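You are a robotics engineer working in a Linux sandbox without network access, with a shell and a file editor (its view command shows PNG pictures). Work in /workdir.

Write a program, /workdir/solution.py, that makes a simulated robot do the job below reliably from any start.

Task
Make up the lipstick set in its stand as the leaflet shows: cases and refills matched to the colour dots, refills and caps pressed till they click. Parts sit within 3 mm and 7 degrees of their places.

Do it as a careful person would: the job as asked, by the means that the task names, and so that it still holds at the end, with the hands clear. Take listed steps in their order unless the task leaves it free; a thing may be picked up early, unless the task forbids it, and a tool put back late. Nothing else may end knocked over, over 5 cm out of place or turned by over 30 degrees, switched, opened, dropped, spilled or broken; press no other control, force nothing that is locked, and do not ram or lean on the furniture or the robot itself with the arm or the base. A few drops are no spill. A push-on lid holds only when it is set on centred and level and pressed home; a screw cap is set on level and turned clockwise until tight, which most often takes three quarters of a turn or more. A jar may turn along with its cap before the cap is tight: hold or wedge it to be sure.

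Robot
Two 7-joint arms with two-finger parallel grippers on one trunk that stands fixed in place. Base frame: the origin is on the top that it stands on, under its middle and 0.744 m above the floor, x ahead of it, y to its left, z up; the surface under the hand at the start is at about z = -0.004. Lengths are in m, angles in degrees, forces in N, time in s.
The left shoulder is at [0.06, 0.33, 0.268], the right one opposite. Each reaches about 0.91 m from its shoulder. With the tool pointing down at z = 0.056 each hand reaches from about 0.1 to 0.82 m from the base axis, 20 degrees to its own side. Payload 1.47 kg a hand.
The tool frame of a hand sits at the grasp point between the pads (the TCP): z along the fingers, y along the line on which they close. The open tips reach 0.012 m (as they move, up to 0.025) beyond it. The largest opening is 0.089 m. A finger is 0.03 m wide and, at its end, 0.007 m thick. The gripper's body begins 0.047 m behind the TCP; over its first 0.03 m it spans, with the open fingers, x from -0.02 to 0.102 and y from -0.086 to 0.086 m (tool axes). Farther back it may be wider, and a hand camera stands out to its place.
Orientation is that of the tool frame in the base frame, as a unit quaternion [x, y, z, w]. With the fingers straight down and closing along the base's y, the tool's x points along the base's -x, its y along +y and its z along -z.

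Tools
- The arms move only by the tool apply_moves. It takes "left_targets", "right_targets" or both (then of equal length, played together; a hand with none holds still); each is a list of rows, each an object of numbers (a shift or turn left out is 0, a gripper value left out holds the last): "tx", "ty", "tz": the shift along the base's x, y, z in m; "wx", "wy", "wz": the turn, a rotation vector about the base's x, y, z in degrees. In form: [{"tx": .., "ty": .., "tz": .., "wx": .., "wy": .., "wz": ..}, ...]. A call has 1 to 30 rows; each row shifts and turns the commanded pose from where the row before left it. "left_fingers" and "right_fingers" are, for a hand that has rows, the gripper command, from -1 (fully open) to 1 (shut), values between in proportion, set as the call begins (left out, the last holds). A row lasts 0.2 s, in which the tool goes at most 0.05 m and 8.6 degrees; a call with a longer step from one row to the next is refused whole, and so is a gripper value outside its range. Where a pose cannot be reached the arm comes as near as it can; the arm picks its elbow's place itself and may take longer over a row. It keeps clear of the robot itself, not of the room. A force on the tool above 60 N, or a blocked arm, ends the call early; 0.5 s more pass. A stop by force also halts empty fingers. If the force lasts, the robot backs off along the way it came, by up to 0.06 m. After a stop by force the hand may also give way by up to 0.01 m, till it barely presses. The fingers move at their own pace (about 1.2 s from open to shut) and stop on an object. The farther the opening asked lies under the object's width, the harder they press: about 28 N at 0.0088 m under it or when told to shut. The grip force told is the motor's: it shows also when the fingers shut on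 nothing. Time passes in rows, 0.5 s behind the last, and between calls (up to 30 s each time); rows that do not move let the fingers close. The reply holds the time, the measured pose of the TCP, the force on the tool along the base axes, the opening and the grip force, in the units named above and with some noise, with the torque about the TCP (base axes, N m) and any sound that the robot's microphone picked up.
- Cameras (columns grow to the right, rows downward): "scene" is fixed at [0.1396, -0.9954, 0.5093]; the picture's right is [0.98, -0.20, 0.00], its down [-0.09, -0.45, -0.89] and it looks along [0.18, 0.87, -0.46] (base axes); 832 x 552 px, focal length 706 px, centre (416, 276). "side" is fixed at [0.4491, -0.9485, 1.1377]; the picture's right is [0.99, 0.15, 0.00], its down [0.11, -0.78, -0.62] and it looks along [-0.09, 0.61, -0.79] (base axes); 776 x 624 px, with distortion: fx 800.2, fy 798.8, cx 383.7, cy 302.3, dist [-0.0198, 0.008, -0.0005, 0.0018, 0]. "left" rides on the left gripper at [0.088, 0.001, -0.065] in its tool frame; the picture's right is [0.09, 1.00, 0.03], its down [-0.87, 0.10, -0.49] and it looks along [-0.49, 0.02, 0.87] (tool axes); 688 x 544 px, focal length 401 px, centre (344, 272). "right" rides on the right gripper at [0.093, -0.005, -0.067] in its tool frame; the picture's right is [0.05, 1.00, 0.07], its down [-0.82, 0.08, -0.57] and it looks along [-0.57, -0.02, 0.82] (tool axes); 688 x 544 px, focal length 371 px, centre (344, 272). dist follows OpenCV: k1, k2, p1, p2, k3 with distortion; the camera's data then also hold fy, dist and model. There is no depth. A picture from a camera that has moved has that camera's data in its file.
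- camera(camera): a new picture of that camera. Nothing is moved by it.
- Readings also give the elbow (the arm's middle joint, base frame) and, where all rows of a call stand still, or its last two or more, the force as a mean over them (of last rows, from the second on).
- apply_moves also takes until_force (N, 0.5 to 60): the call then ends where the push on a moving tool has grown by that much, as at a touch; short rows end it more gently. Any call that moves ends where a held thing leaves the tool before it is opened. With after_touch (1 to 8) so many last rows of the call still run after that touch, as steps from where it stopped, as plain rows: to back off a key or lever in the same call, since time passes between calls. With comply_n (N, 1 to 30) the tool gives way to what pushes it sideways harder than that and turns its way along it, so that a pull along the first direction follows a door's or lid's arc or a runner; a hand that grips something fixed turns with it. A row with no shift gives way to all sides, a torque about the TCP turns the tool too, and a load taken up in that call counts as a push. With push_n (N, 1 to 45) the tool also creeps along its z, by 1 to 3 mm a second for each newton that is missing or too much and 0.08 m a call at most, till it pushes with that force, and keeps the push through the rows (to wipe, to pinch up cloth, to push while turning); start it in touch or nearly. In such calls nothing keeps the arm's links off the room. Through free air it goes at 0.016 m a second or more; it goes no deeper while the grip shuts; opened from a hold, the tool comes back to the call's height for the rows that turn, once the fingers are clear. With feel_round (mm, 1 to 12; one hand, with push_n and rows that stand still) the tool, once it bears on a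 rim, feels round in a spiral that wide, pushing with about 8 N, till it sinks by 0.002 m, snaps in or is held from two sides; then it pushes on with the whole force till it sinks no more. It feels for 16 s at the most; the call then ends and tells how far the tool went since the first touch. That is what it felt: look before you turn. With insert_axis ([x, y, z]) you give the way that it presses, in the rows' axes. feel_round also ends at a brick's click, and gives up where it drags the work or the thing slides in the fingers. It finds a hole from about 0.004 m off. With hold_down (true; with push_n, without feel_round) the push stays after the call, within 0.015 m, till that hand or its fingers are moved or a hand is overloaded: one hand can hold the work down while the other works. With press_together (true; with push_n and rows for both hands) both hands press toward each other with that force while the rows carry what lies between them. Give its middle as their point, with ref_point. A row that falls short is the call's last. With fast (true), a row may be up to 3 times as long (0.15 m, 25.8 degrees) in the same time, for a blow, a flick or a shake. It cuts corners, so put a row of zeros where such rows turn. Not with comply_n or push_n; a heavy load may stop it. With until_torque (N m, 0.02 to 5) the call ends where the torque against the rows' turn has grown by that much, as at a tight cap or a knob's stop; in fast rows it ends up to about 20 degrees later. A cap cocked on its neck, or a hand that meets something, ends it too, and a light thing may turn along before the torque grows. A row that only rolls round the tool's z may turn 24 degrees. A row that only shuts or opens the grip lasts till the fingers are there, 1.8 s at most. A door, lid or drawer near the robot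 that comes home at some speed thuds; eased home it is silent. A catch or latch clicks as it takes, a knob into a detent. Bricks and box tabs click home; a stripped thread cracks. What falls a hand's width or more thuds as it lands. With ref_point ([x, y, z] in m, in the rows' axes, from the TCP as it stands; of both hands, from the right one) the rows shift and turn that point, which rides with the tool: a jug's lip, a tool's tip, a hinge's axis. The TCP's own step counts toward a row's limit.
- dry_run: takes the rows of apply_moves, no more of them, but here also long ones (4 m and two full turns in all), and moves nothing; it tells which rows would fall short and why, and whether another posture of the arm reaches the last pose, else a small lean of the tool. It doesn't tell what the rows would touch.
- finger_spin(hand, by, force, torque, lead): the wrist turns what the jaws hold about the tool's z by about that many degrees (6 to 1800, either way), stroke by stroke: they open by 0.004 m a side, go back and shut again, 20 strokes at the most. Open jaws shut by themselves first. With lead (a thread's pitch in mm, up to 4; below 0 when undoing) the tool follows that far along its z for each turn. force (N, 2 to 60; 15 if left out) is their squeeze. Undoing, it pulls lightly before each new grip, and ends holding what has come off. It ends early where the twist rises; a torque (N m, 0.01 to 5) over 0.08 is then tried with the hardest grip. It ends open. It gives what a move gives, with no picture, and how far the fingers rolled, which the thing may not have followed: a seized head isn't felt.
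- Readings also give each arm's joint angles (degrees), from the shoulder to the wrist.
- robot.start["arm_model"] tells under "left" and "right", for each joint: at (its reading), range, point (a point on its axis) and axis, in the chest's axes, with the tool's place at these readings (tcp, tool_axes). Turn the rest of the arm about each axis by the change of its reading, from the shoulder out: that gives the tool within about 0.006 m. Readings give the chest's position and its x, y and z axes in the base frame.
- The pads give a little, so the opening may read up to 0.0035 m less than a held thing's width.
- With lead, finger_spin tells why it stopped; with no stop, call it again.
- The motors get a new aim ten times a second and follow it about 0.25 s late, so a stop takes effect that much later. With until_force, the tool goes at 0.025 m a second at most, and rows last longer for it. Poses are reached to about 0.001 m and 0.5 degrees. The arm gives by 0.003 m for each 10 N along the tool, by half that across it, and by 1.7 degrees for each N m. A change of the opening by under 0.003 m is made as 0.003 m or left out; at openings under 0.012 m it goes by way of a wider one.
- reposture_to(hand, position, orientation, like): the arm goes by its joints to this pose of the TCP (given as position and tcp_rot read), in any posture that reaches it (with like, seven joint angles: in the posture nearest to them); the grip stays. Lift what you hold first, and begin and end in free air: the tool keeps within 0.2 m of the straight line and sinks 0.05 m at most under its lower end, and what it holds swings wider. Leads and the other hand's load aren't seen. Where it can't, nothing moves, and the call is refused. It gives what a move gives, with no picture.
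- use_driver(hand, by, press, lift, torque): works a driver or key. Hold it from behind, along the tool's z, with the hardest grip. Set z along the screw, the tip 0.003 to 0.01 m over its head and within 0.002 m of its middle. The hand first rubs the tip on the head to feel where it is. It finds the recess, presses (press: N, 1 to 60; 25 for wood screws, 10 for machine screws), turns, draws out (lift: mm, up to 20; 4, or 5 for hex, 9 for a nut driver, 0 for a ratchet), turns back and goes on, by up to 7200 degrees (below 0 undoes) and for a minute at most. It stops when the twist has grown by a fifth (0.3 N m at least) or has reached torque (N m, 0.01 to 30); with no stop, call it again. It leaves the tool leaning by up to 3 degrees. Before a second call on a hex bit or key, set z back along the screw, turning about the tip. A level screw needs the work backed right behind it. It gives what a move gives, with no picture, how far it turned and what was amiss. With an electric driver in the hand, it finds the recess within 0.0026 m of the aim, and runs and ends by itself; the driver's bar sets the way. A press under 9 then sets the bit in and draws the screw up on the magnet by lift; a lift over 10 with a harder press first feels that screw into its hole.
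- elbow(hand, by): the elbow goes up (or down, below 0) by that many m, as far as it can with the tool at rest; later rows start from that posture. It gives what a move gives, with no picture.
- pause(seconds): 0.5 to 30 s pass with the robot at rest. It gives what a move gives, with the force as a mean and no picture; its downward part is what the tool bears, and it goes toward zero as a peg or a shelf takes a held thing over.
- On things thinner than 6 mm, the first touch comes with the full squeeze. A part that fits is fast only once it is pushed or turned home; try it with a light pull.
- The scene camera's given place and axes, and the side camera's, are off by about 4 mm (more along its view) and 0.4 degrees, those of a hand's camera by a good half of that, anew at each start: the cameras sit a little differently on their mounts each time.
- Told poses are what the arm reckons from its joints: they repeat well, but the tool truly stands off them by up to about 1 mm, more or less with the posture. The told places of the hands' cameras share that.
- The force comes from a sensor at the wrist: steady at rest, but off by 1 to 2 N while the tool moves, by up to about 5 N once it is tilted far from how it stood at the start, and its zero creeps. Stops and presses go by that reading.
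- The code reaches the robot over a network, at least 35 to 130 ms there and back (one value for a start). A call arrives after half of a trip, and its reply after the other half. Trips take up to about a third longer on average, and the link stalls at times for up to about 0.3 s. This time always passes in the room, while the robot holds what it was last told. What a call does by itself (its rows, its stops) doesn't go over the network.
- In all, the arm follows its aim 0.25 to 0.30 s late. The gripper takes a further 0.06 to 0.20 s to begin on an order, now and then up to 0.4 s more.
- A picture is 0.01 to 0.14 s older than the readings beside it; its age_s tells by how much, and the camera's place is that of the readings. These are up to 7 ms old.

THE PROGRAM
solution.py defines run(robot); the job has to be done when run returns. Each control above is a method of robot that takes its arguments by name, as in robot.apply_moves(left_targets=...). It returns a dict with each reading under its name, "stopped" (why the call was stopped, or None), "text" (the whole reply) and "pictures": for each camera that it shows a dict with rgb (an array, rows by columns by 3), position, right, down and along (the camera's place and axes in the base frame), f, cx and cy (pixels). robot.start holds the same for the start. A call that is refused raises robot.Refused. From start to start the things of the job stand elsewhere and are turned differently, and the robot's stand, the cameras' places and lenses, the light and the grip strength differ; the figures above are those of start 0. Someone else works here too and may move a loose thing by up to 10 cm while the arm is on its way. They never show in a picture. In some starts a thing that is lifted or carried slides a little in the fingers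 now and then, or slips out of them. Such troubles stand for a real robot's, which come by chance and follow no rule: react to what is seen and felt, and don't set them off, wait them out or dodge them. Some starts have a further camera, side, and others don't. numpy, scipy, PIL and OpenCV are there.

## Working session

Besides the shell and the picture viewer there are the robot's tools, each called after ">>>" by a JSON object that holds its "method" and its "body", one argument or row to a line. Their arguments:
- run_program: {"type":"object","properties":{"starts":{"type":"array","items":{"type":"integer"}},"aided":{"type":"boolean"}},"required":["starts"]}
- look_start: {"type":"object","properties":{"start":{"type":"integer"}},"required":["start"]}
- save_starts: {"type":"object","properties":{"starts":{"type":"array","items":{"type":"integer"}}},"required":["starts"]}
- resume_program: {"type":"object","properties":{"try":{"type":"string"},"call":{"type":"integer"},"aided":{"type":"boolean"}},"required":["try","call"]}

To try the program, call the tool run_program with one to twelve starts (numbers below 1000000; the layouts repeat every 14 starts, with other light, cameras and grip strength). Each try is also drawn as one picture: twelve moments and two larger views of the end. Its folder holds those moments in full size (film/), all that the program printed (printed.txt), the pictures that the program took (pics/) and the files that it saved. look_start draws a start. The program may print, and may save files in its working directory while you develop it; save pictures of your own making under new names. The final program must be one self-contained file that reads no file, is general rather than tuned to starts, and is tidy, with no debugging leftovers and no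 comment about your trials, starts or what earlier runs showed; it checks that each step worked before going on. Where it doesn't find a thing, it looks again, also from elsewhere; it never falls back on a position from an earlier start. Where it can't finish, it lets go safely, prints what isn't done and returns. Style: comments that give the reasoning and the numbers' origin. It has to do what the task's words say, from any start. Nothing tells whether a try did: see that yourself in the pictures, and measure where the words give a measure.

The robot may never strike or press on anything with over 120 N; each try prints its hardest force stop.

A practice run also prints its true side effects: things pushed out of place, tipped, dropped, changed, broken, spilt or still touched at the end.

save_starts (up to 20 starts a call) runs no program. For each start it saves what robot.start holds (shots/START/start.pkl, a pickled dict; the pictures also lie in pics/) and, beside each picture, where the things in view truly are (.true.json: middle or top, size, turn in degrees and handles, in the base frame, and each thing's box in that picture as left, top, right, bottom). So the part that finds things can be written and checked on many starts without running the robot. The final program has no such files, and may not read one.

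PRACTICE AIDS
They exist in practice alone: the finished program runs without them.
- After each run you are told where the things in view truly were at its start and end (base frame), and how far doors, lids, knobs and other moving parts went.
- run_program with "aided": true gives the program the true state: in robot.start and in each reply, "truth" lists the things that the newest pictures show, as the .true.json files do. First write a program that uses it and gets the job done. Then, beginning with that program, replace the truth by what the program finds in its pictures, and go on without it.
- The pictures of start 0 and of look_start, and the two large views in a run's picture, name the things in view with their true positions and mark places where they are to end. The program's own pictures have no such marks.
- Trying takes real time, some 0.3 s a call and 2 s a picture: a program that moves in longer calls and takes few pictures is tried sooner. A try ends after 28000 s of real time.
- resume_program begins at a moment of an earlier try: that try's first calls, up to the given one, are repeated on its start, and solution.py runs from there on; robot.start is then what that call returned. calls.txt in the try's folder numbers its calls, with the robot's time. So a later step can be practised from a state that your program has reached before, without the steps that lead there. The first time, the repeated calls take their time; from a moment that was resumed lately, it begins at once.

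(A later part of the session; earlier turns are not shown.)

```bash
cd /workdir && cat src/i_job.py src/g_eyes.py
```

```text
# --------------------------------------------------------------------------- the job

WORK_AREA = np.array([.28, 0, 0])   # searches begin between the arms
HARDEST_PRESS = 46.                 # N; push fits are said to need up to about 42


class Job:
    def __init__(self, robot):
        self.room, readings = Room(), dict(robot.start)
        self.arms = [Arm(robot, hand, readings, self.room) for hand in HANDS]
        self.arms[0].other, self.arms[1].other = self.arms[::-1]
        self.eyes = Eyes(robot, self.arms, self.room)
        self.troubles = Counter()       # setbacks by part
        self.search_from = WORK_AREA
        self.picked_at = {}             # for each arm, the tool pose at which it took its load

    def open_sockets(self, kind):
        """Where a part of this kind can go next."""
        if kind is BRUSH:
            return [4] * ((BRUSH, 4) not in self.room.seated)
        return [socket for socket in range(4)
                if sum(place[1] == socket for place in self.room.seated) == KINDS.index(kind)]

    def choose(self, kind):
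        """The next part and its socket. There is one part of each colour, which settles close calls."""
        sockets = self.open_sockets(kind)
        parts = self.eyes.gather(kind, len(sockets), self.search_from)
        if not parts:
            raise Setback(f'no {kind.name} is to be seen')
        pairs = list(zip(parts, sockets))
        if kind in (CASE, REFILL):
            tints, colours = np.array([part.tint for part in parts]), self.room.colours[sockets]
            unlike = cdist(tints, colours) ** 2 + cdist(unit(tints), unit(colours)) ** 2
            pairs = [(parts[i], sockets[j]) for i, j in zip(*linear_sum_assignment(unlike))]
        return min(pairs, key=lambda pair: (self.troubles[pair[0]], length(pair[0].middle - self.room.stand.foot)))

    # ---- taking

    def reach(self, part):
        """Bring an open hand over a loose part; give the arm, its way down and the grasps that it is from."""
        trouble = Setback(f'the {part.kind.name} cannot be reached')
        for grasps_of, play in itertools.product((ready_grasps, makeshift_grasps), (.016, .008)):
            plans = []
            for arm in self.arms:
                ways = Space(self.room, arm.hand, part.width + play, without=[part.foot]).ways(arm.q, grasps_of(part))
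                plans += [(way.cost, arm, itertools.chain([way], ways)) for way in itertools.islice(ways, 1)]
            # After a setback chance has a say, so that the same thing isn't tried over and over.
            for _, arm, ways in sorted(plans, key=lambda plan: plan[0] + self.troubles[part] * RANDOM.random()):
                arm.set_opening(part.width + play)
                try:
                    return arm, arm.enter(ways), grasps_of
                except Setback as setback:
                    trouble = setback
        raise trouble

    def take(self, part):
        """Pick a loose part up, after a last look from just over it, and give the arm that has it."""
        planned = replace(part)
        arm, way, _ = self.reach(part)
        if part not in self.eyes.scan(self.eyes.picture(arm)):
            self.eyes.confirm(part)
            if part not in self.room.loose:
                raise Setback(f'the {part.kind.name} is gone from its place')
            arm.enter([way])
        swing = np.cross(planned.axis, part.axis)
        if length(part.middle - planned.middle) > .008 or planned.axis @ part.axis < np.cos(12 * DEG):
            raise Setback(f'the {part.kind.name} is not where it was seen before')
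        spin = Rotation.from_rotvec(swing).as_matrix()
        (over, R), (p, _) = [(part.middle + spin @ (at - planned.middle), spin @ facing) for at, facing in way.poses]
        arm.move(over, R)
        if not arm.approach(p, R):
            arm.move(over, R)
            raise Setback(f'the fingers met something on the way to the {part.kind.name}')
        try:
            arm.grip(part)
            self.room.loose.remove(part)
            self.picked_at[arm] = arm.p, arm.R
        finally:
            arm.move(over, R, step=.012)
        return arm

    def put_down(self, arm):
        """Set the part down in the open, from where any grasp can be had."""
        p, R = self.picked_at[arm]
        opening = arm.load.width + .012
        options = resting_places(self.room, p, R, arm.load.moved(p, R))
        way = arm.enter(Space(self.room, arm.hand, opening).ways(arm.q, options))
        arm.approach(*way.poses[-1])
        part = arm.carried
        arm.release(opening)
        arm.move(*way.poses[0])
        axis = Z * np.sign(part.axis[2]) if upright(part) else unit(part.axis * [1, 1, 0])
        middle = np.r_[part.middle[:2], self.room.level + (part.height if upright(part) else part.width) / 2]
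        self.room.loose.append(replace(part, foot=middle - axis * part.height / 2, axis=axis))

    def hand_over(self, giver):
        """Pass a part to the other hand, which takes it by the head. Tells whether there was room for that."""
        taker, opening = giver.other, giver.load.width + .016

        def receiving(q=None):
            p, R = (giver.p, giver.R) if q is None else tool_pose(giver.hand, q)
            hand = giver.spheres(q)[:-len(giver.load.spheres())]
            return Space(self.room, taker.hand, opening, hand).ways(taker.q, receptions(giver.load.moved(p, R), R))

        fingers = placed(hand_spheres(opening), *receptions(giver.load, np.eye(3))[0][1][-1])
        if gaps_to(fingers[fingers[:, 3] < .008], hand_spheres(giver.opening)).min() < .003:
            return False
        taker.set_opening(opening)
        ways = Space(self.room, giver.hand, giver.opening, load=giver.load).ways(giver.q, offerings(giver.load, giver.hand))
        giver.enter(way for way in itertools.islice(ways, 0, 240, 3) if next(receiving(way.postures[0]), None))
        way = taker.enter(receiving(), other_stays=True)
        giver.load = fit_held([self.eyes.picture(arm) for arm in self.arms], giver.load, giver.p, giver.R)
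        part = giver.carried
        _, (back, (p, R)) = max(receptions(part, giver.R), key=lambda option: option[1][0][1][:, 1] @ way.poses[0][1][:, 1])
        if gaps_to(placed(hand_spheres(opening), p, R), placed(hand_spheres(giver.opening), giver.p, giver.R)).min() < 0:
            return False
        taker.move(*back)
        try:
            if not taker.approach(p, R):
                raise Setback('the hands touched as one was to pass a part to the other')
            taker.grip(part)
            giver.release(opening)
        finally:
            taker.move(*back, step=.012)
        standing = Part(part.kind, WORK_AREA + self.room.level * Z, Z, part.scale)
        self.picked_at[taker] = pose_for(taker.load, standing.foot, Z, Y)
        return True

    # ---- putting in

    def insert(self, arm, socket):
        """Lower the held part into its place, press it home if it is to click, and let go."""
        room, kind, opening = self.room, arm.load.kind, arm.load.width + .010
        space = Space(room, arm.hand, opening, without=[room.stand.over_socket(socket)])
        way = arm.enter(space.ways(arm.q, insertions(room.stand, arm.load, socket)))
        # The part and the stand are measured in one picture, so that the camera's error drops out.
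        picture = self.eyes.picture(arm)
        arm.load = fit_held([picture], arm.load, arm.p, arm.R)
        picture.hide_spheres(arm.carried.spheres())
        self.eyes.check_blocks(picture)
        for place in room.seated:
            picture.hide_spheres(room.stand.home(*place).spheres())
        stand = STAND_FACE.fit([picture], room.stand, doubt=.002)
        room.stand = replace(stand, foot=np.r_[stand.foot[:2], room.level])
        p, R = pose_for(arm.load, stand.home(kind, socket).foot, Z, way.poses[0][1][:, 1])
        over, depth = np.r_[p[:2], arm.p[2]], (kind.mouth - kind.seat) * room.scale
        arm.move(over, R)
        if not (arm.approach(p + (depth + .005) * Z, R) and self.sink(arm, p, R, depth)):
            arm.move(np.r_[arm.p[:2], over[2]], R, step=.008)
            raise Setback(f'the {kind.name} does not go into its place')
        if kind in (REFILL, CAP):
            self.press(arm, .004)
        arm.release(opening)
        room.seated.append((kind, socket))
        arm.move(np.r_[arm.p[:2], over[2]], R, step=.012)

    def sink(self, arm, p, R, depth):
        """Go down till the part bears; if that is on the rim, feel round for the hole. Tells whether it is in."""
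        arm.move(p - .004 * Z, R, step=.002, until_force=TOUCH)
        if arm.p[2] - p[2] > .55 * depth:
            arm.play([{}] * 3, feel_round=4, push_n=9, insert_axis=[0, 0, -1])
            if arm.p[2] - p[2] > .003:
                arm.shift((p[2] - .004 - arm.p[2]) * Z, step=.002, until_force=TOUCH)
        arm.unload()
        return arm.p[2] - p[2] < .55 * depth

    def press(self, arm, most_slide):
        """Push down ever harder till it clicks or the part slides in the fingers. Tells whether it clicked.

        A pushing arm bends outward, which would drag the stand; each step allows for that.
        """
        (p, R), yielding = (arm.p, arm.R), give(arm.hand, arm.q)
        sent, clicked = np.zeros(6), False
        for _ in range(25):
            step = -yielding * np.clip(HARDEST_PRESS + 1 - arm.force[2], 1, 4)
            step += .5 * np.r_[(p - arm.p) * [1, 1, 0], rotation_between(arm.R, R)]
            sent += step
            arm.shift(step[:3], step[3:], step=.002)
            clicked = 'heard' in arm.readings['text']
            if clicked or arm.force[2] > HARDEST_PRESS or p[2] - arm.p[2] > most_slide:
                break
        back = np.r_[(arm.p[2] - p[2]) * Z, 0, 0, 0] - sent
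        arm.shift(back[:3], back[3:], step=.005)
        return clicked

    def deliver(self, arm, socket):
        if arm.load.axis[2] > -.8:
            if not self.hand_over(arm):
                return self.put_down(arm)
            arm = arm.other
        self.insert(arm, socket)

    def fill(self, kind):
        """Put in all the parts of one kind."""
        setbacks, part, socket = 0, None, None
        while self.open_sockets(kind) and setbacks < 8:
            try:
                arm = next((arm for arm in self.arms if arm.load), None)
                if not arm:
                    part, socket = self.choose(kind)
                    self.search_from = part.middle
                    arm = self.take(part)
                self.deliver(arm, socket)
            except Setback as setback:
                print(f'Setback: {setback.args[0]}.')
                setbacks += 1
                self.troubles[part] += 1
                if isinstance(setback, Slipped):
                    self.search_from = setback.args[1].middle * [1, 1, 0]

    def run(self):
        self.eyes.find_room()
        for picture in self.eyes.find_blocks(WORK_AREA):
            Surfaces(picture, self.room).update()
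        for kind in KINDS:
            self.eyes.gather(kind, 1 if kind is BRUSH else 4, WORK_AREA)
        for kind in KINDS:
            self.fill(kind)


def run(robot):
    Job(robot).run()
# --------------------------------------------------------------------------- looking

class Eyes:
    """Takes pictures with the hand cameras and keeps the room up to date with them."""

    def __init__(self, robot, arms, room):
        self.robot, self.arms, self.room = robot, arms, room

    def masked(self, picture):
        picture.hide_spheres(np.vstack([MAST_SPHERES, FLANGES]))
        for arm in self.arms:
            tool = hand_spheres(arm.opening)
            picture.hide_spheres(np.vstack([link_spheres(arm.hand, arm.q), placed(tool[tool[:, 3] > .005], arm.p, arm.R)]))
            for side in (1, -1):
                picture.hide(arm.p + pad_corners(arm.opening) * [1, side, 1] @ arm.R.T)
        return picture

    def picture(self, arm):
        shot = self.robot.camera(camera=arm.hand)['pictures'][arm.hand]
        return self.masked(Picture(shot, arm.R @ arm.camera_error, arm.camera_white))

    def find_room(self):
        pictures = [self.masked(Picture(self.robot.start['pictures'][name])) for name in ('scene',) + HANDS]
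        self.room.easel = find_easel(pictures)
        for picture in pictures:
            picture.hide(self.room.easel.corners(.02))
        self.room.table = find_table(pictures, self.room.easel)

    def views(self, arm, point, distance, slants):
        """Ways to aim a camera at a point, with nothing of the robot or the leaflet between."""
        options = []
        for slant, bearing, roll in grid(slants, np.arange(0, 360, 45), np.arange(0, 360, 45)) * DEG:
            if slant or not bearing:
                toward = -np.cos(slant) * Z + np.sin(slant) * heading(bearing)
                R = frame(toward, heading(roll)) @ arm.camera_axes
                R = frame(R[:, 2], R[:, 1])
                p = point - distance * toward - R @ arm.camera_place
                options.append((1 + R[2, 2] + .7 * slant + .1 * RANDOM.random(), [(p, R)]))
        space = Space(self.room, arm.hand, arm.opening, load=arm.load)
        for way in space.ways(arm.q, options):
            (p, R), = way.poses
            sight = beads(point + .02 * Z, p + R @ arm.camera_place, .012)
            robot = np.vstack([space.robot, link_spheres(arm.hand, way.postures[0], LINK_GUARD)])
            if (gaps_to(sight, robot).min() > -LINK_GUARD and gaps_to(sight, MAST_SPHERES).min() > 0
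                    and self.room.easel.distance(sight[:, :3]).min() > 0):
                yield way

    def look_at(self, point, distance, slants=(0, 25), arms=None):
        """A picture of a point from about that distance, by whichever camera gets there best, if any."""
        choices = [(arm, list(itertools.islice(self.views(arm, point, distance, slants), 60))) for arm in arms or self.arms]
        arm, ways = min(choices, key=lambda choice: choice[1][0].cost if choice[1] else np.inf)
        try:
            arm.enter(ways, keep_free=beads(point, point + distance * Z, distance / 3))
        except Slipped:
            raise
        except Setback:
            return None
        return self.picture(arm)

    def survey(self, around, count=16):
        """Pictures of ever more of the table, working outward from a point."""
        room, step = self.room, .02
        xs, ys = np.arange(-.04, .8, step), np.arange(-.9, .9, step)
        cells = grid(xs, ys, [room.level + .01]).reshape(len(xs), len(ys), 3)
        reach = np.min([length((cells - SHOULDER * m)[..., :2]) for m in MIRROR.values()], 0)
        unseen = ((room.table.inset(cells) > .03) & (room.easel.inset(cells) < 0) & (reach > .06) & (reach < .7)
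                  & (length(cells) > .06)) / (1 + (length(cells - around) / .4) ** 2)
        fresh = np.ones(unseen.shape)
        for _ in range(count):
            gain = ndimage.gaussian_filter(unseen, .1 / step, mode='constant') * fresh * (unseen > 0)
            aim = cells[np.unravel_index(np.argmax(gain), gain.shape)]
            fresh[length(cells - aim) < .06] *= .1
            # From 0.34 m a pixel is about 1 mm, and the fingers stay over the brush.
            picture = self.look_at(aim, .34)
            if picture:
                steep = unit(picture.origin - cells)[..., 2] > np.cos(42 * DEG)
                seen = ndimage.binary_erosion(picture.shows(picture.project(cells)), border_value=1)
                unseen[seen & steep] *= .12
                yield picture

    def find_blocks(self, around):
        """Search for the stand and the holder, whichever is not known, and give the pictures taken."""
        room, pictures = self.room, []
        for picture in self.survey(around):
            pictures.append(picture)
            if not room.stand:
                room.stand = STAND_FACE.find(picture, room.level, room.scale, room.seated)
                if room.stand and room.colours is None:
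                    pictures += self.measure_stand(picture)
            if room.stand and not room.holder:
                finds = (HOLDER_FACE.find(picture, room.level, room.scale) for picture in pictures[::-1])
                room.holder = next((find for find in finds if find and room.stand.inset(find.foot) < 0), None)
            if room.stand and (room.holder or len(pictures) > 14):
                for block in filter(None, (room.stand, room.holder)):
                    block.foot[2] = room.level
                return pictures
        raise Setback('the stand is nowhere to be seen')

    def measure_stand(self, first):
        """Close looks from both hands tell the stand's size from its distance, and the colours."""
        room = self.room
        views = [[self.look_at(room.stand.to_world([x, 0, STAND_SIZE[2]]), .2, arms=[arm]) for x in (-.06, .06)]
                 for arm in self.arms]
        pictures = [picture for pair in views for picture in pair if picture]
        room.stand = STAND_FACE.fit(pictures + [first], room.stand, doubt=.008, free_scale=True)
        room.stand = STAND_FACE.fit(pictures or [first], room.stand, free_scale=len(pictures) > 1)
        room.scale, room.table.foot[2] = room.stand.scale, room.stand.foot[2]
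        for arm in self.arms:
            own = [picture for picture in pictures + [first] if picture.white is arm.camera_white]
            if own:
                arm.camera_white[:] = stand_white(own, room.stand)
        room.colours = dot_colours(pictures + [first], room.stand)
        return pictures

    def check_blocks(self, picture):
        """Follow small shifts of the stand and the holder; forget one that is gone from its place."""
        room = self.room
        for name, face, seated in (('stand', STAND_FACE, room.seated), ('holder', HOLDER_FACE, ())):
            block = getattr(room, name)
            if not block or unit(picture.origin - block.foot)[2] < .6:
                continue
            there, in_view = face.agreement(picture, block, seated)
            if in_view > .3 and there < .6:
                block = face.fit([picture], block)
                found = face.agreement(picture, block, seated)[0] > .65 and abs(block.foot[2] - room.level) < .012
                block.foot[2] = room.level
                if not found:
                    setattr(room, name, None)
                    self.find_blocks(block.foot)
                    raise Setback(f'the {name} has been moved')
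                if in_view > .6:
                    setattr(room, name, block)

    def scan(self, picture):
        """Bring the room up to date with a picture, and give the loose parts that it shows well."""
        if not picture:
            return []
        self.check_blocks(picture)
        return Surfaces(picture, self.room).update()

    def confirm(self, part, slants=(25, 40)):
        """Look at a part, from a second side if need be, and forget it if it isn't there."""
        for arms in (None, self.arms[:1], self.arms[1:]):
            if part not in self.room.loose or part in self.scan(self.look_at(part.middle, .26, slants, arms)):
                return
        self.room.loose = [other for other in self.room.loose if other is not part]

    def gather(self, kind, count, around):
        """Look till just so many loose parts of a kind are known, and their colours; give them."""
        def known():
            return [part for part in self.room.loose if part.kind is kind]

        pictures, checked = self.survey(around), []
        while True:
            # Seen from less than 36 degrees off its axis, a case looks too much like the table.
            doubtful = [part for part in known() if part not in checked and (
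                len(known()) > count or kind in (CASE, REFILL) and all(slant < 36 * DEG for slant, _ in part.tints))]
            if doubtful and len(known()) >= count:
                checked.append(doubtful[0])
                self.confirm(doubtful[0], (42, 52))
            elif len(known()) < count and (picture := next(pictures, None)):
                self.scan(picture)
            else:
                return known()
```

```bash
cd /workdir && cat dev_log.py dev_run.py build.py ed.py lg.py gt.py; grep -n REFUSED runs/018_start3/log.txt | head -3; sed -n 40,46p runs/018_start3/calls.txt
```

```text
import pickle,time as _time,traceback
np.set_printoptions(precision=4,suppress=True,linewidth=200)
class Spy:
    """Records every call; pictures are stored as PNG."""
    def __init__(s,robot):
        s.r=robot; s.start=robot.start; s.Refused=robot.Refused; s.f=open('log.pkl','wb'); s.tag=''; s.truth={}; s.n=0; s.txt=open('log.txt','w')
        s.keep('start',{},robot.start)
    last_truth=[]
    def note(s,name,data): pickle.dump((s.n,name,data,{},s.tag),s.f); s.f.flush()
    def keep(s,name,kw,r):
        d=dict(r)
        d['pictures']={k:dict(v,rgb=cv2.imencode('.png',np.asarray(v['rgb']))[1]) for k,v in (r.get('pictures') or {}).items()}
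        pickle.dump((s.n,name,kw,d,s.tag),s.f); s.f.flush()
        if r.get('pictures'):
            s.last_truth=r.get('truth') or []
            for t in r.get('truth') or []: s.truth[(t['name'],tuple(t['centre']))]=t
    def __getattr__(s,name):
        def f(**kw):
            s.n+=1
            try: r=getattr(s.r,name)(**kw)
            except s.Refused as e:
                print(s.n,'REFUSED',name,kw.get('hand'),np.round(kw.get('like',[])),str(e)[:200]); raise
            s.keep(name,kw,r)
            extra=[l[:300] for l in r['text'].split('\n') if not l.startswith(('left_','right_','chest','clock','left joints','right joints','stops so','hardest','truth'))]
            if name=='reposture_to':
                e=np.array(r[kw['hand']+'_joint angles'])-kw['like']
                if abs(e).max()>20 or r['stopped']: print(s.n,'rp',kw['hand'],np.round(kw['like']),e.round(),r['stopped'])
            if name=='dry_run' and 'fall short' in r['text']: print(s.n,'dry',list(kw),r['text'][:250])
            if 'clock' in r:
                h=kw.get('hand') or ('left' if 'left_targets' in kw else 'right')
                rows=kw.get(h+'_targets',[]); d=np.array([sum(x.get(k,0) for x in rows) for k in('tx','ty','tz')])*1000
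                print(s.n,name[:5],h[0],round(r['clock'],1),d.round(1),{k:(round(v,2) if isinstance(v,float) else v) for k,v in kw.items() if k not in('hand','position','like','orientation') and 'targets' not in k},'->',(np.array(r[h+'_position'])*1000).round(1),'F',r[h+'_contact_force'],'w',r[h+'_grip_width'],extra or '',file=s.txt)
            else: print(s.n,name,kw.get('camera',''),s.tag,file=s.txt)
            s.txt.flush()
            return r
        return f
def _trace(cls,name,fmt):
    f=getattr(cls,name)
    def g(self,*a,**k):
        old=SPY.tag; SPY.tag=name; n0=SPY.n; t=_time.process_time(); r='EXC'
        try:
            r=f(self,*a,**k); return r
        finally:
            SPY.tag=old
            try: m=fmt(self,r,*a)
            except Exception as e: m='?'
            if m is not None and SPY.n>n0: print(f'[{n0+1}-{SPY.n}] {name} {m} {_time.process_time()-t:.0f}s',file=SPY.txt)
    setattr(cls,name,g)
def _truth_err(P):
    T=[t for t in SPY.last_truth if P.kind.name in t['name'] and 'holder' not in t['name']]
    if T:
        t=min(T,key=lambda t:length(P.middle-t['centre'])); return P.middle-t['centre'],t['tilt']-np.degrees(np.arccos(abs(P.axis[2])))
    return np.full(3,np.nan),np.nan
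_fit_held=fit_held
def fit_held(pictures,load,p,R):
    out=_fit_held(pictures,load,p,R); e,t=_truth_err(out.moved(p,R))
    print('  held',load.kind.name,len(pictures),'change',((out.foot-load.foot)*1000).round(1),np.degrees(np.cross(load.axis,out.axis)[1]).round(1),'err(tool)',(e@R*1000).round(1),round(t,1),file=SPY.txt)
    SPY.note('held',(load.kind.name,load.scale,load.foot,load.axis,out.foot,out.axis,p,R,len(pictures))); return out
def run(robot):
    global SPY
    SPY=robot=Spy(robot); t0=_time.process_time()
    if not hasattr(Job,'_t'):
        Job._t=1
        _trace(Job,'take',lambda s,r,P:f'{P.kind.name} {P.middle} {getattr(r,"hand",r)}')
        for n in('hand_over','put_down','insert','press','sink'): _trace(Job,n,lambda s,r,a,*x:f'{a.hand} {r}')
        _trace(Eyes,'gather',lambda s,r,k,*x:f'{k.name} {[(p.middle[:2].round(3),p.tint.round(2)) for p in r]}')
        _trace(Eyes,'find_blocks',lambda s,r,*x:f'{s.room.stand} {s.room.holder} {s.room.colours.round(2).tolist()}')
        _c=Job.choose
        def choose(self,kind):
            SPY.note('state',dump_state(self)); return _c(self,kind)
        Job.choose=choose
    job=Job(robot)
    try: job.run()
    except Exception: traceback.print_exc(file=__import__('sys').stdout)
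    print('end',job.arms[0].readings['clock'],'cpu',round(_time.process_time()-t0),'calls',robot.n)
def dump_state(job):
    r=job.room; B=lambda b:b and (b.foot,b.yaw,b.size)
    return dict(blocks=[B(b) for b in(r.table,r.easel,r.stand,r.holder)],scale=r.scale,colours=r.colours,loose=[(p.kind.name,p.foot,p.axis,p.tints) for p in r.loose],
                seated=[(k.name,i) for k,i in r.seated],cams=[(a.camera_place,a.camera_axes,a.camera_error,a.camera_white) for a in job.arms])
import glob,sys
s=''.join(open(f).read() for f in sorted(glob.glob('src/*.py')))
open('lib.py','w').write(s)
if len(sys.argv)>1:
    for f in sys.argv[1:]:
        if f!='final': s+='\n'+open(f).read()
    open('solution.py','w').write(s.rstrip()+'\n')
def sub(f,*pairs):
    import glob
    f=(glob.glob('src/'+f+'*') or [f])[0]; s=open(f).read()
    for a,b in zip(pairs[::2],pairs[1::2]):
        if isinstance(a,tuple):
            assert s.count(a[0])==1,(f,a[0],s.count(a[0]))
            i=s.index(a[0]); j=s.index(a[1],i+1) if a[1] else len(s); s=s[:i]+b+s[j:]
        else:
            assert s.count(a)==1,(f,a,s.count(a)); s=s.replace(a,b)
    open(f,'w').write(s)
from ut import *
import lib as L, sys, os
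np.set_printoptions(precision=4,suppress=True,linewidth=200)
def load(d):
    if not os.path.exists(d): d=sorted(glob.glob('runs/'+d))[-1]
    f=open(d+'/log.pkl','rb'); st={}; out=[]
    while True:
        try: n,name,kw,r,tag=pickle.load(f)
        except EOFError: break
        st=dict(st,**r); out.append(dict(n=n,name=name,kw=kw,r=r,tag=tag,st=st))
    return out
def shot(e,h=None):
    p=e['r']['pictures']; p=p[h] if h else list(p.values())[0]
    return dict(p,rgb=cv2.imdecode(p['rgb'],1))
def arms_of(log,e,room=None):
    if 'arms' not in log[0]:
        rd=dict(log[0]['st'],pictures={h:shot(log[0],h) for h in L.HANDS}); log[0]['arms']=[L.Arm(None,h,rd,room) for h in L.HANDS]
    A=[L.copy.copy(a) for a in log[0]['arms']]; A[0].other,A[1].other=A[1],A[0]
    for a in A: a.readings=e['st']; a.room=room
    return A
def alltruth(log):
    T=[]
    for e in log:
        for t in e['r'].get('truth') or []:
            if all(t['name']!=o['name'] or np.linalg.norm(np.subtract(t['centre'],o['centre']))>.005 for o in T): T.append(t)
    return T
from lg import *
from lib import *
exec(open('dev_truth.py').read())
ORD={0:([(288,32),(145,43),(101,-1),(57,204)],[(355,-252),(301,-387),(128,-67),(410,-485)]),
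1:([(362,320),(481,532),(350,518),(581,405)],[(296,7),(127,-218),(177,118),(314,-191)]),
2:([(437,531),(134,205),(322,298),(352,262)],[(171,-113),(387,-68),(65,-92),(132,-42)]),
4:([(447,133),(285,323),(313,222),(484,37)],[(140,-125),(141,-250),(440,-311),(174,-292)]),
5:([(185,135),(200,390),(325,300),(453,392)],[(382,-320),(425,-253),(335,-352),(419,-182)]),
6:([(388,137),(291,216),(358,84),(244,67)],[(130,-136),(356,-291),(413,-252),(300,-477)]),
7:([(164,28),(292,152),(104,168),(124,-112)],[(126,-260),(175,-279),(471,-398),(377,-330)]),
8:([(404,213),(82,181),(328,69),(256,64)],[(293,-308),(389,-391),(316,-373),(212,-519)]),
9:([(17,516),(122,611),(56,254),(142,485)],[(350,12),(372,-99),(307,-92),(183,-20)]),
10:([(143,9),(222,9),(337,243),(189,-35)],[(115,-187),(116,-258),(430,-18),(185,-320)]),
11:([(390,202),(455,497),(298,310),(349,366)],[(215,-104),(377,-300),(275,-151),(243,-243)]),
12:([(83,136),(143,203),(415,202),(310,149)],[(100,-180),(180,-192),(164,-249),(428,-266)]),
13:([(105,4),(227,-215),(472,217),(65,48)],[(468,-323),(297,-301),(154,-481),(192,-284)])}
TB=pickle.load(open('tables.pkl','rb'))
def true_room(log,s):
    s%=14; room=Room(Block(TB[s][0].copy(),TB[s][1],TABLE_SIZE)); room_from(room,alltruth(log))
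    for P in room.loose:
        if P.kind in (CASE,REFILL) and s in ORD: P.socket=int(np.argmin(length(np.array(ORD[s][P.kind is REFILL])/1000-P.middle[:2])))
    return room
def dirs(*pats): return [(d,int(d.split('start')[1])) for p in pats for d in sorted(glob.glob('runs/'+p+('*' if 'start' not in p else '')),key=lambda d:int(d.split('start')[1]))]
def pics(log,room,tags=None):
    for e in log:
        if e['name']=='camera' and (tags is None or e['tag'] in tags):
            A=arms_of(log,e,room); arm=A[e['kw']['camera']=='right']
            yield e,arm,Eyes(None,A,room).masked(Picture(shot(e)))
def crop(pic,P,half=.035,out=80,im=None):
    u=pic.project(P); r=half*pic.f/((P-pic.origin)@pic.axes[2]); k=2*r/out
    M=np.array([[k,0,u[0]-r+k/2],[0,k,u[1]-r+k/2]])
    return cv2.warpAffine(pic.rgb[:,:,::-1].astype(np.uint8) if im is None else im,M,(out,out),flags=cv2.INTER_CUBIC|cv2.WARP_INVERSE_MAP)
def pic_of(log,e,room=None):
    A=arms_of(log,e,room); arm=A[e['kw']['camera']=='right']
    return arm,Eyes(None,A,room).masked(Picture(shot(e),arm.R@arm.camera_error,arm.camera_white))
def pics(log,room,tags=None):
    for e in log:
        if e['name']=='camera' and (tags is None or e['tag'] in tags): yield (e,*pic_of(log,e,room))
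KN={k.name:k for k in KINDS}
def room_at(log,n):
    S=[e for e in log if e['name']=='state']; d=([e for e in S if e['n']<=n] or S[:1])[-1]['kw']
    r=Room(*[b and c(*b) for c,b in zip((Block,Easel,Stand,Block),d['blocks'])],scale=d['scale'],colours=d['colours'])
    r.loose=[Part(KN[k],f,a,r.scale,list(t)) for k,f,a,t in d['loose']]; r.seated=[(KN[k],i) for k,i in d['seated']]
    for a,c in zip(arms_of(log,log[0]),d['cams']): a.camera_white[:]=c[3]
    return r
def overlay(p,T,half=.032,out=300,others=()):
    u=p.project(T.middle); r=half*p.f/((T.middle-p.origin)@p.axes[2]); k=2*r/out
    im=gam(crop(p,T.middle,half,out)).copy()
    for Q,col in [(o,(255,128,0)) for o in others]+[(T,(0,255,0))]:
        px=p.project(outline(p,Q.kind,Q.scale,Q.foot[None],Q.axis[None])[0][0])
        for q,sh in zip((px-u+r)/k-.5,p.shows(px)): cv2.circle(im,tuple((q*16).astype(int)),14,col if sh else (0,0,160),-1,cv2.LINE_AA,4)
    return im
40 77.5 s apply_moves
41 79.3 s apply_moves
42 81.9 s reposture_to
43 83.6 s reposture_to
```

```bash
cd /workdir && cat src/e_picture.py src/f1_stand.py
```

```text
# --------------------------------------------------------------------------- pictures

class Picture:
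    """A camera picture with its projection.

    Colours are kept as logarithms, so that exposure and colour cast are mere offsets.
    """

    def __init__(self, shot, correction=0., white=None):
        self.white = white
        self.rgb = np.asarray(shot['rgb'], np.float32)
        self.origin = np.asarray(shot['position'], float) + correction
        self.axes = np.array([shot['right'], shot['down'], shot['along']], float)
        self.f, self.centre = shot['f'], np.array([shot['cx'], shot['cy']]) - 0.5
        # The 8 grey levels added keep the grain in black areas from looking like colour.
        self.log = np.log(cv2.GaussianBlur(self.rgb, (0, 0), 0.9) + 8)
        self.tint = -np.diff(self.log, axis=2)      # red over green, green over blue
        self.hidden = np.zeros(self.rgb.shape[:2], np.uint8)

    def project(self, points):
        local = (points - self.origin) @ self.axes.T
        return self.centre + self.f * local[..., :2] / np.maximum(local[..., 2:], 1e-3)

    def rays(self, pixels):
        local = (np.asarray(pixels, float) - self.centre) / self.f
        return unit(local @ self.axes[:2] + self.axes[2])

    def on_level(self, pixels, z):
        rays = self.rays(pixels)
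        return self.origin + rays * (z - self.origin[2]) / np.minimum(rays[..., 2:], -1e-3)

    def read(self, image, pixels, outside=0):
        """Interpolated values of an image of this picture's size."""
        flat = np.clip(pixels, -9, 9999).reshape(-1, 2).astype(np.float32)
        count = len(flat)
        rows = np.resize(flat, (count // 512 + 1, 512, 2))     # remap takes no very long rows
        values = cv2.remap(image, rows, None, cv2.INTER_LINEAR, borderValue=(outside,) * 4)
        return values.reshape((-1,) + image.shape[2:])[:count].reshape(pixels.shape[:-1] + image.shape[2:])

    def shows(self, pixels):
        return self.read(self.hidden, pixels, outside=255) == 0

    def _fill(self, mask, corners):
        corners = corners[(corners - self.origin) @ self.axes[2] > .01]
        if len(corners) > 2:
            pixels = np.clip(self.project(corners), -2e4, 2e4).round().astype(np.int32)
            cv2.fillConvexPoly(mask, cv2.convexHull(pixels), 255)
        return mask

    def region(self, corners):
        """The pixels covered by the convex body with these corners."""
        return self._fill(np.zeros_like(self.hidden), corners) > 0

    def hide(self, corners):
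        self._fill(self.hidden, corners)

    def hide_spheres(self, spheres):
        ring = np.linspace(0, 2 * np.pi, 12, endpoint=False)[:, None]
        for centre, radius in zip(spheres[:, :3], spheres[:, 3]):
            ray = centre - self.origin
            if ray @ self.axes[2] > .3 * length(ray) > .4 * radius:
                a = unit(np.cross(ray, self.axes[0]))
                b = unit(np.cross(ray, a))
                self.hide(centre + (1.1 * radius + .001) * (np.cos(ring) * a + np.sin(ring) * b))

    def step_across(self, points, outward, reach=2.5):
        """Colour just inside an edge less that just outside, and where that can be seen."""
        pixels = self.project(points)
        step = reach * unit(self.project(points + 1e-4 * outward) - pixels)
        change = self.read(self.log, pixels - step) - self.read(self.log, pixels + step)
        return change, self.shows(pixels - step) & self.shows(pixels + step)


def find_camera_error(picture, p, R, opening):
    """How far a hand camera sits from its told place, by where it sees its own black pads."""
    x, y, z = .0149, opening / 2 + .0003, tip_reach(opening)
    # Edges (from, to, outward) that stand against the background, short of the rounded corners.
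    edges = [((.012, y, z), (-.012, y, z), -Y), ((-x, y, z - .004), (-x, y, z - .030), -Y),
             ((x, y + .002, z), (x, y + .005, z), Z), ((x, y + .0074, z - .003), (x, y + .0074, z - .011), Y)]
    points = np.vstack([np.linspace(a, b, 12) * m for a, b, _ in edges for m in MIRROR.values()])
    outward = np.vstack([np.tile(out, (12, 1)) * m for _, _, out in edges for m in MIRROR.values()])
    along = np.vstack([np.tile(np.subtract(b, a), (12, 1)) * m for a, b, _ in edges for m in MIRROR.values()])
    square = unit(np.cross(along, points - (picture.origin - p) @ R))
    square *= np.sign((square * outward).sum(1, keepdims=True))

    def score(errors):
        world = p + (points - errors[:, None]) @ R.T
        return sum(np.tanh(-picture.step_across(world, square @ R.T, reach)[0].mean(-1)).mean(-1)
                   for reach in (1, 2, 4, 8, 16))

    return climb(score, np.zeros(3), np.full(3, .003))[0]


# --------------------------------------------------------------------------- the room

def find_table(pictures, easel):
    """The table's far and left edge, from the long straight edges that the pictures agree on.

    The far one lies behind the leaflet, the left one beyond the left arm's foot.
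    """
    offsets = np.arange(-1.0, 1.0, .005)
    best = None
    for yaw in np.arange(-24, 24.1, 1.5) * DEG:
        total, edges = 0, []
        for axis, span in enumerate((np.arange(-.7, .7, .02), np.arange(-.05, .7, .012))):
            normal, along = turn(2, yaw).T[[axis, 1 - axis]]
            points = offsets[:, None, None] * normal + span[:, None] * along
            votes = np.zeros(len(offsets))
            for picture in pictures:
                across, seen = picture.step_across(points, normal)
                lengthwise, _ = picture.step_across(points, along)
                # A change of 0.15 counts in full: length shall win over strength.
                sharp = np.clip((length(across) - 1.5 * length(lengthwise) - .04) / .15, 0, 1)
                share = (sharp * seen).sum(1) / (seen.sum(1) + 20)
                # The cameras' errors and the unknown height spread an edge by 15 mm.
                votes += ndimage.maximum_filter1d(share, 7) + .3 * share
            opposite = np.interp(offsets - TABLE_SIZE[axis], offsets, ndimage.maximum_filter1d(votes, 9))
            least = max((easel.corners() @ normal).max() - .03, (SHOULDER * MIRROR['left']) @ normal + .05)
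            votes = (votes + .5 * opposite) * (offsets > least) * (offsets < TABLE_SIZE[axis] + .03)
            total += votes.max()
            edges.append(offsets[np.argmax(votes)])
        if best is None or total > best[0]:
            best = total, yaw, edges
    _, yaw, edges = best
    return Block(turn(2, yaw) @ (np.r_[edges, 0] - TABLE_SIZE / 2), yaw, TABLE_SIZE)


def find_easel(pictures, level=0., near=None):
    """The leaflet's place: where its outline is lighter inside than outside."""
    t = np.linspace(.03, .97, 16)[:, None]
    corners = np.array([(-.5, -.5, 0), (-.5, .5, 0), (.5, .5, 1), (.5, -.5, 1)]) * EASEL_SIZE
    border = np.vstack([a + t * (b - a) for a, b in zip(corners, np.roll(corners, -1, 0))])
    inward = np.repeat(unit(np.roll(corners, 1, 0) - corners), len(t), 0)
    papers = [cv2.morphologyEx(picture.log.min(2), cv2.MORPH_CLOSE, np.ones((7, 7))) for picture in pictures]

    def score(poses, reach, step=1):
        sides = [(border + s * reach * inward)[::step] * poses[:, None, [3, 4, 3]] @ turn(2, -poses[:, 2])
                 + (poses[:, :3] * [1, 1, 0] + level * Z)[:, None] for s in (1, -1)]
        total = 0
        for picture, paper in zip(pictures, papers):
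            inside, outside = (picture.project(side) for side in sides)
            lighter = np.clip(picture.read(paper, inside) - picture.read(paper, outside), -.3, .3)
            total += ((lighter - .05) * (picture.shows(inside) & picture.shows(outside))).sum(1)
        return total

    if near:
        pose = np.r_[near.foot[:2], near.yaw, (near.size / EASEL_SIZE)[:2]]
    else:
        poses = grid(np.arange(.38, .8, .015), np.arange(-.5, .55, .02), np.arange(-40, 41, 5) * DEG, [1.], [1.])
        pose = poses[np.argmax(score(poses, .02, 2))]
    pose, _ = climb(lambda poses: sum(score(poses, reach) for reach in (.016, .008, .004)), pose, [.015, .015, .05, .02, .04])
    return Easel(np.r_[pose[:2], level], pose[2], EASEL_SIZE * pose[[3, 4, 3]])


# --------------------------------------------------------------------------- stand and holder

class Face:
    """The pale top of the stand or the holder: a rectangle with round spots (x, y, radius) in rows."""

    def __init__(self, build, size, spots):
        self.build, self.size, self.spots = build, size, np.array(spots)
        # Points on all edges, each with the direction from the dark side to the pale one.
        ring = heading(np.arange(12) * 30 * DEG)
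        points = [(x, y, 0) + radius * ring for x, y, radius in spots]
        paler = [ring] * len(spots)
        for side, along, count in ((X, Y, 6), (-X, Y, 6), (Y, X, 16), (-Y, X, 16)):
            points.append((side / 2 + np.linspace(-.44, .44, count)[:, None] * along) * size)
            paler.append(np.tile(-side, (count, 1)))
        self.points, self.paler = np.vstack(points), np.vstack(paler)

    def contrast(self, picture, poses, reach):
        """Per edge point, from -1 to 1, for poses (x, y, z of the top, turn, scale); and which are seen."""
        R = turn(2, -poses[:, 3])
        change, seen = picture.step_across(poses[:, None, :3] + poses[:, 4, None, None] * self.points @ R,
                                           self.paler @ R, reach)
        # Whatever its colour, a spot or the table is darker than the top in green or in blue.
        step = -np.minimum(change[..., 1], change[..., 2])
        return seen * step / (np.abs(step) + .2), seen

    def pose_of(self, block):
        return np.r_[block.foot + block.size[2] * Z, block.yaw, block.size[0] / self.size[0]]

    def agreement(self, picture, block, seated=()):
        """The share of the edges in view that are really there, and the share that is in view."""
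        covered = copy.copy(picture)
        covered.hidden = picture.hidden.copy()
        for place in seated:
            covered.hide_spheres(block.home(*place).spheres())
        contrast, seen = self.contrast(covered, self.pose_of(block)[None], 2.5)
        return (contrast > .3).sum() / max(seen.sum(), 1), seen.mean()

    def fit(self, pictures, block, doubt=.003, free_scale=False):
        def score(poses):
            return sum(self.contrast(picture, poses, reach)[0].sum(1) for picture in pictures for reach in reaches)

        pose = self.pose_of(block)
        pixel = min(length(picture.origin - pose[:3]) / picture.f for picture in pictures)
        for spread, reaches in ((doubt, (2.5, doubt / pixel + 2)), (.001, (1.2,))):
            pose, _ = climb(score, pose, spread * np.array([1, 1, 1.5, 10, 8 * free_scale]), count=120)
        return self.build(pose[:3] - self.size[2] * pose[4] * Z, pose[3], self.size * pose[4])

    def find(self, picture, level, scale, seated=()):
        """The block, if most of it is in the picture: any two spots a pitch apart suggest poses."""
        top, step = level + self.size[2] * scale, .002
        span = np.arange(-.35, .35, step)
        cells = (grid(span, span, [0]) + picture.on_level(picture.centre, top)).reshape(len(span), -1, 3)
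        pixels = picture.project(cells)
        shade = picture.read(picture.log, pixels).min(-1)
        dip = cv2.GaussianBlur(cv2.morphologyEx(shade, cv2.MORPH_BLACKHAT, np.ones((15, 15))), (0, 0), 2.5)
        peaks = (dip == ndimage.maximum_filter(dip, 9)) & (dip > .1) & picture.shows(pixels)
        spots = cells[peaks][np.argsort(-dip[peaks])[:150]]
        pitch = (self.spots[1, 0] - self.spots[0, 0]) * scale
        poses = []
        for a, b in spots[np.argwhere(np.abs(cdist(spots, spots) / (2 * pitch) - 1) < .09)]:
            if length(spots - (a + b) / 2).min() < .005:
                yaw, size = np.arctan2(*(b - a)[1::-1]), scale * length(b - a) / (2 * pitch)
                poses += [np.r_[a - turn(2, yaw) @ (x, y, 0) * size, yaw, size] for x, y, _ in self.spots]
        if not poses:
            return None
        pose = poses[np.argmax(self.contrast(picture, np.array(poses), 4)[0].sum(1))]
        # What looks larger than the scale says is nearer.
        middle = picture.origin + (pose[:3] - picture.origin) * scale / pose[4]
        block = self.fit([picture], self.build(middle - self.size[2] * scale * Z, pose[3], self.size * scale))
        there, in_view = self.agreement(picture, block, seated)[0], self.agreement(picture, block)[1]
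        return block if there > .85 and in_view > .65 and abs(block.foot[2] - level) < .035 else None


# On the stand the spots are the colour dots and the gold rims of the sockets.
STAND_FACE = Face(Stand, STAND_SIZE, np.r_[np.c_[DOTS[:, :2], [.007] * 4], np.c_[SOCKETS[:, :2], [.0134] * 4 + [.009]]])
HOLDER_FACE = Face(Block, HOLDER_SIZE, np.c_[HOLES[:, :2], [.007] * 5])


def stand_white(pictures, stand):
    """The tint that one camera gives the stand's white top; overexposed pixels hardly count."""
    blank = stand.to_world(grid(SOCKETS[:4, 0] + .0215, np.linspace(-.028, .028, 9), STAND_SIZE[2:]) * stand.scale)
    views = [(picture, picture.project(blank)) for picture in pictures]
    weights = [p.shows(pixels) * np.where(p.read(p.rgb, pixels).max(-1) < 250, 1, .02) for p, pixels in views]
    return np.average(np.vstack([p.read(p.tint, pixels) for p, pixels in views]), 0, np.hstack(weights) + 1e-9)


def dot_colours(pictures, stand):
    """Each dot's tint, from the picture in which the lamp's glare washes it out least."""
    dots = stand.to_world((DOTS[:, None] + .004 * heading(np.arange(8) * 45 * DEG)) * stand.scale)
    tints = np.array([(np.median(p.read(p.tint, p.project(dots)), 1) - p.white)
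                      * p.shows(p.project(dots)).all(1, keepdims=True) for p in pictures])
    return tints[length(tints).argmax(0), range(len(DOTS))]
```

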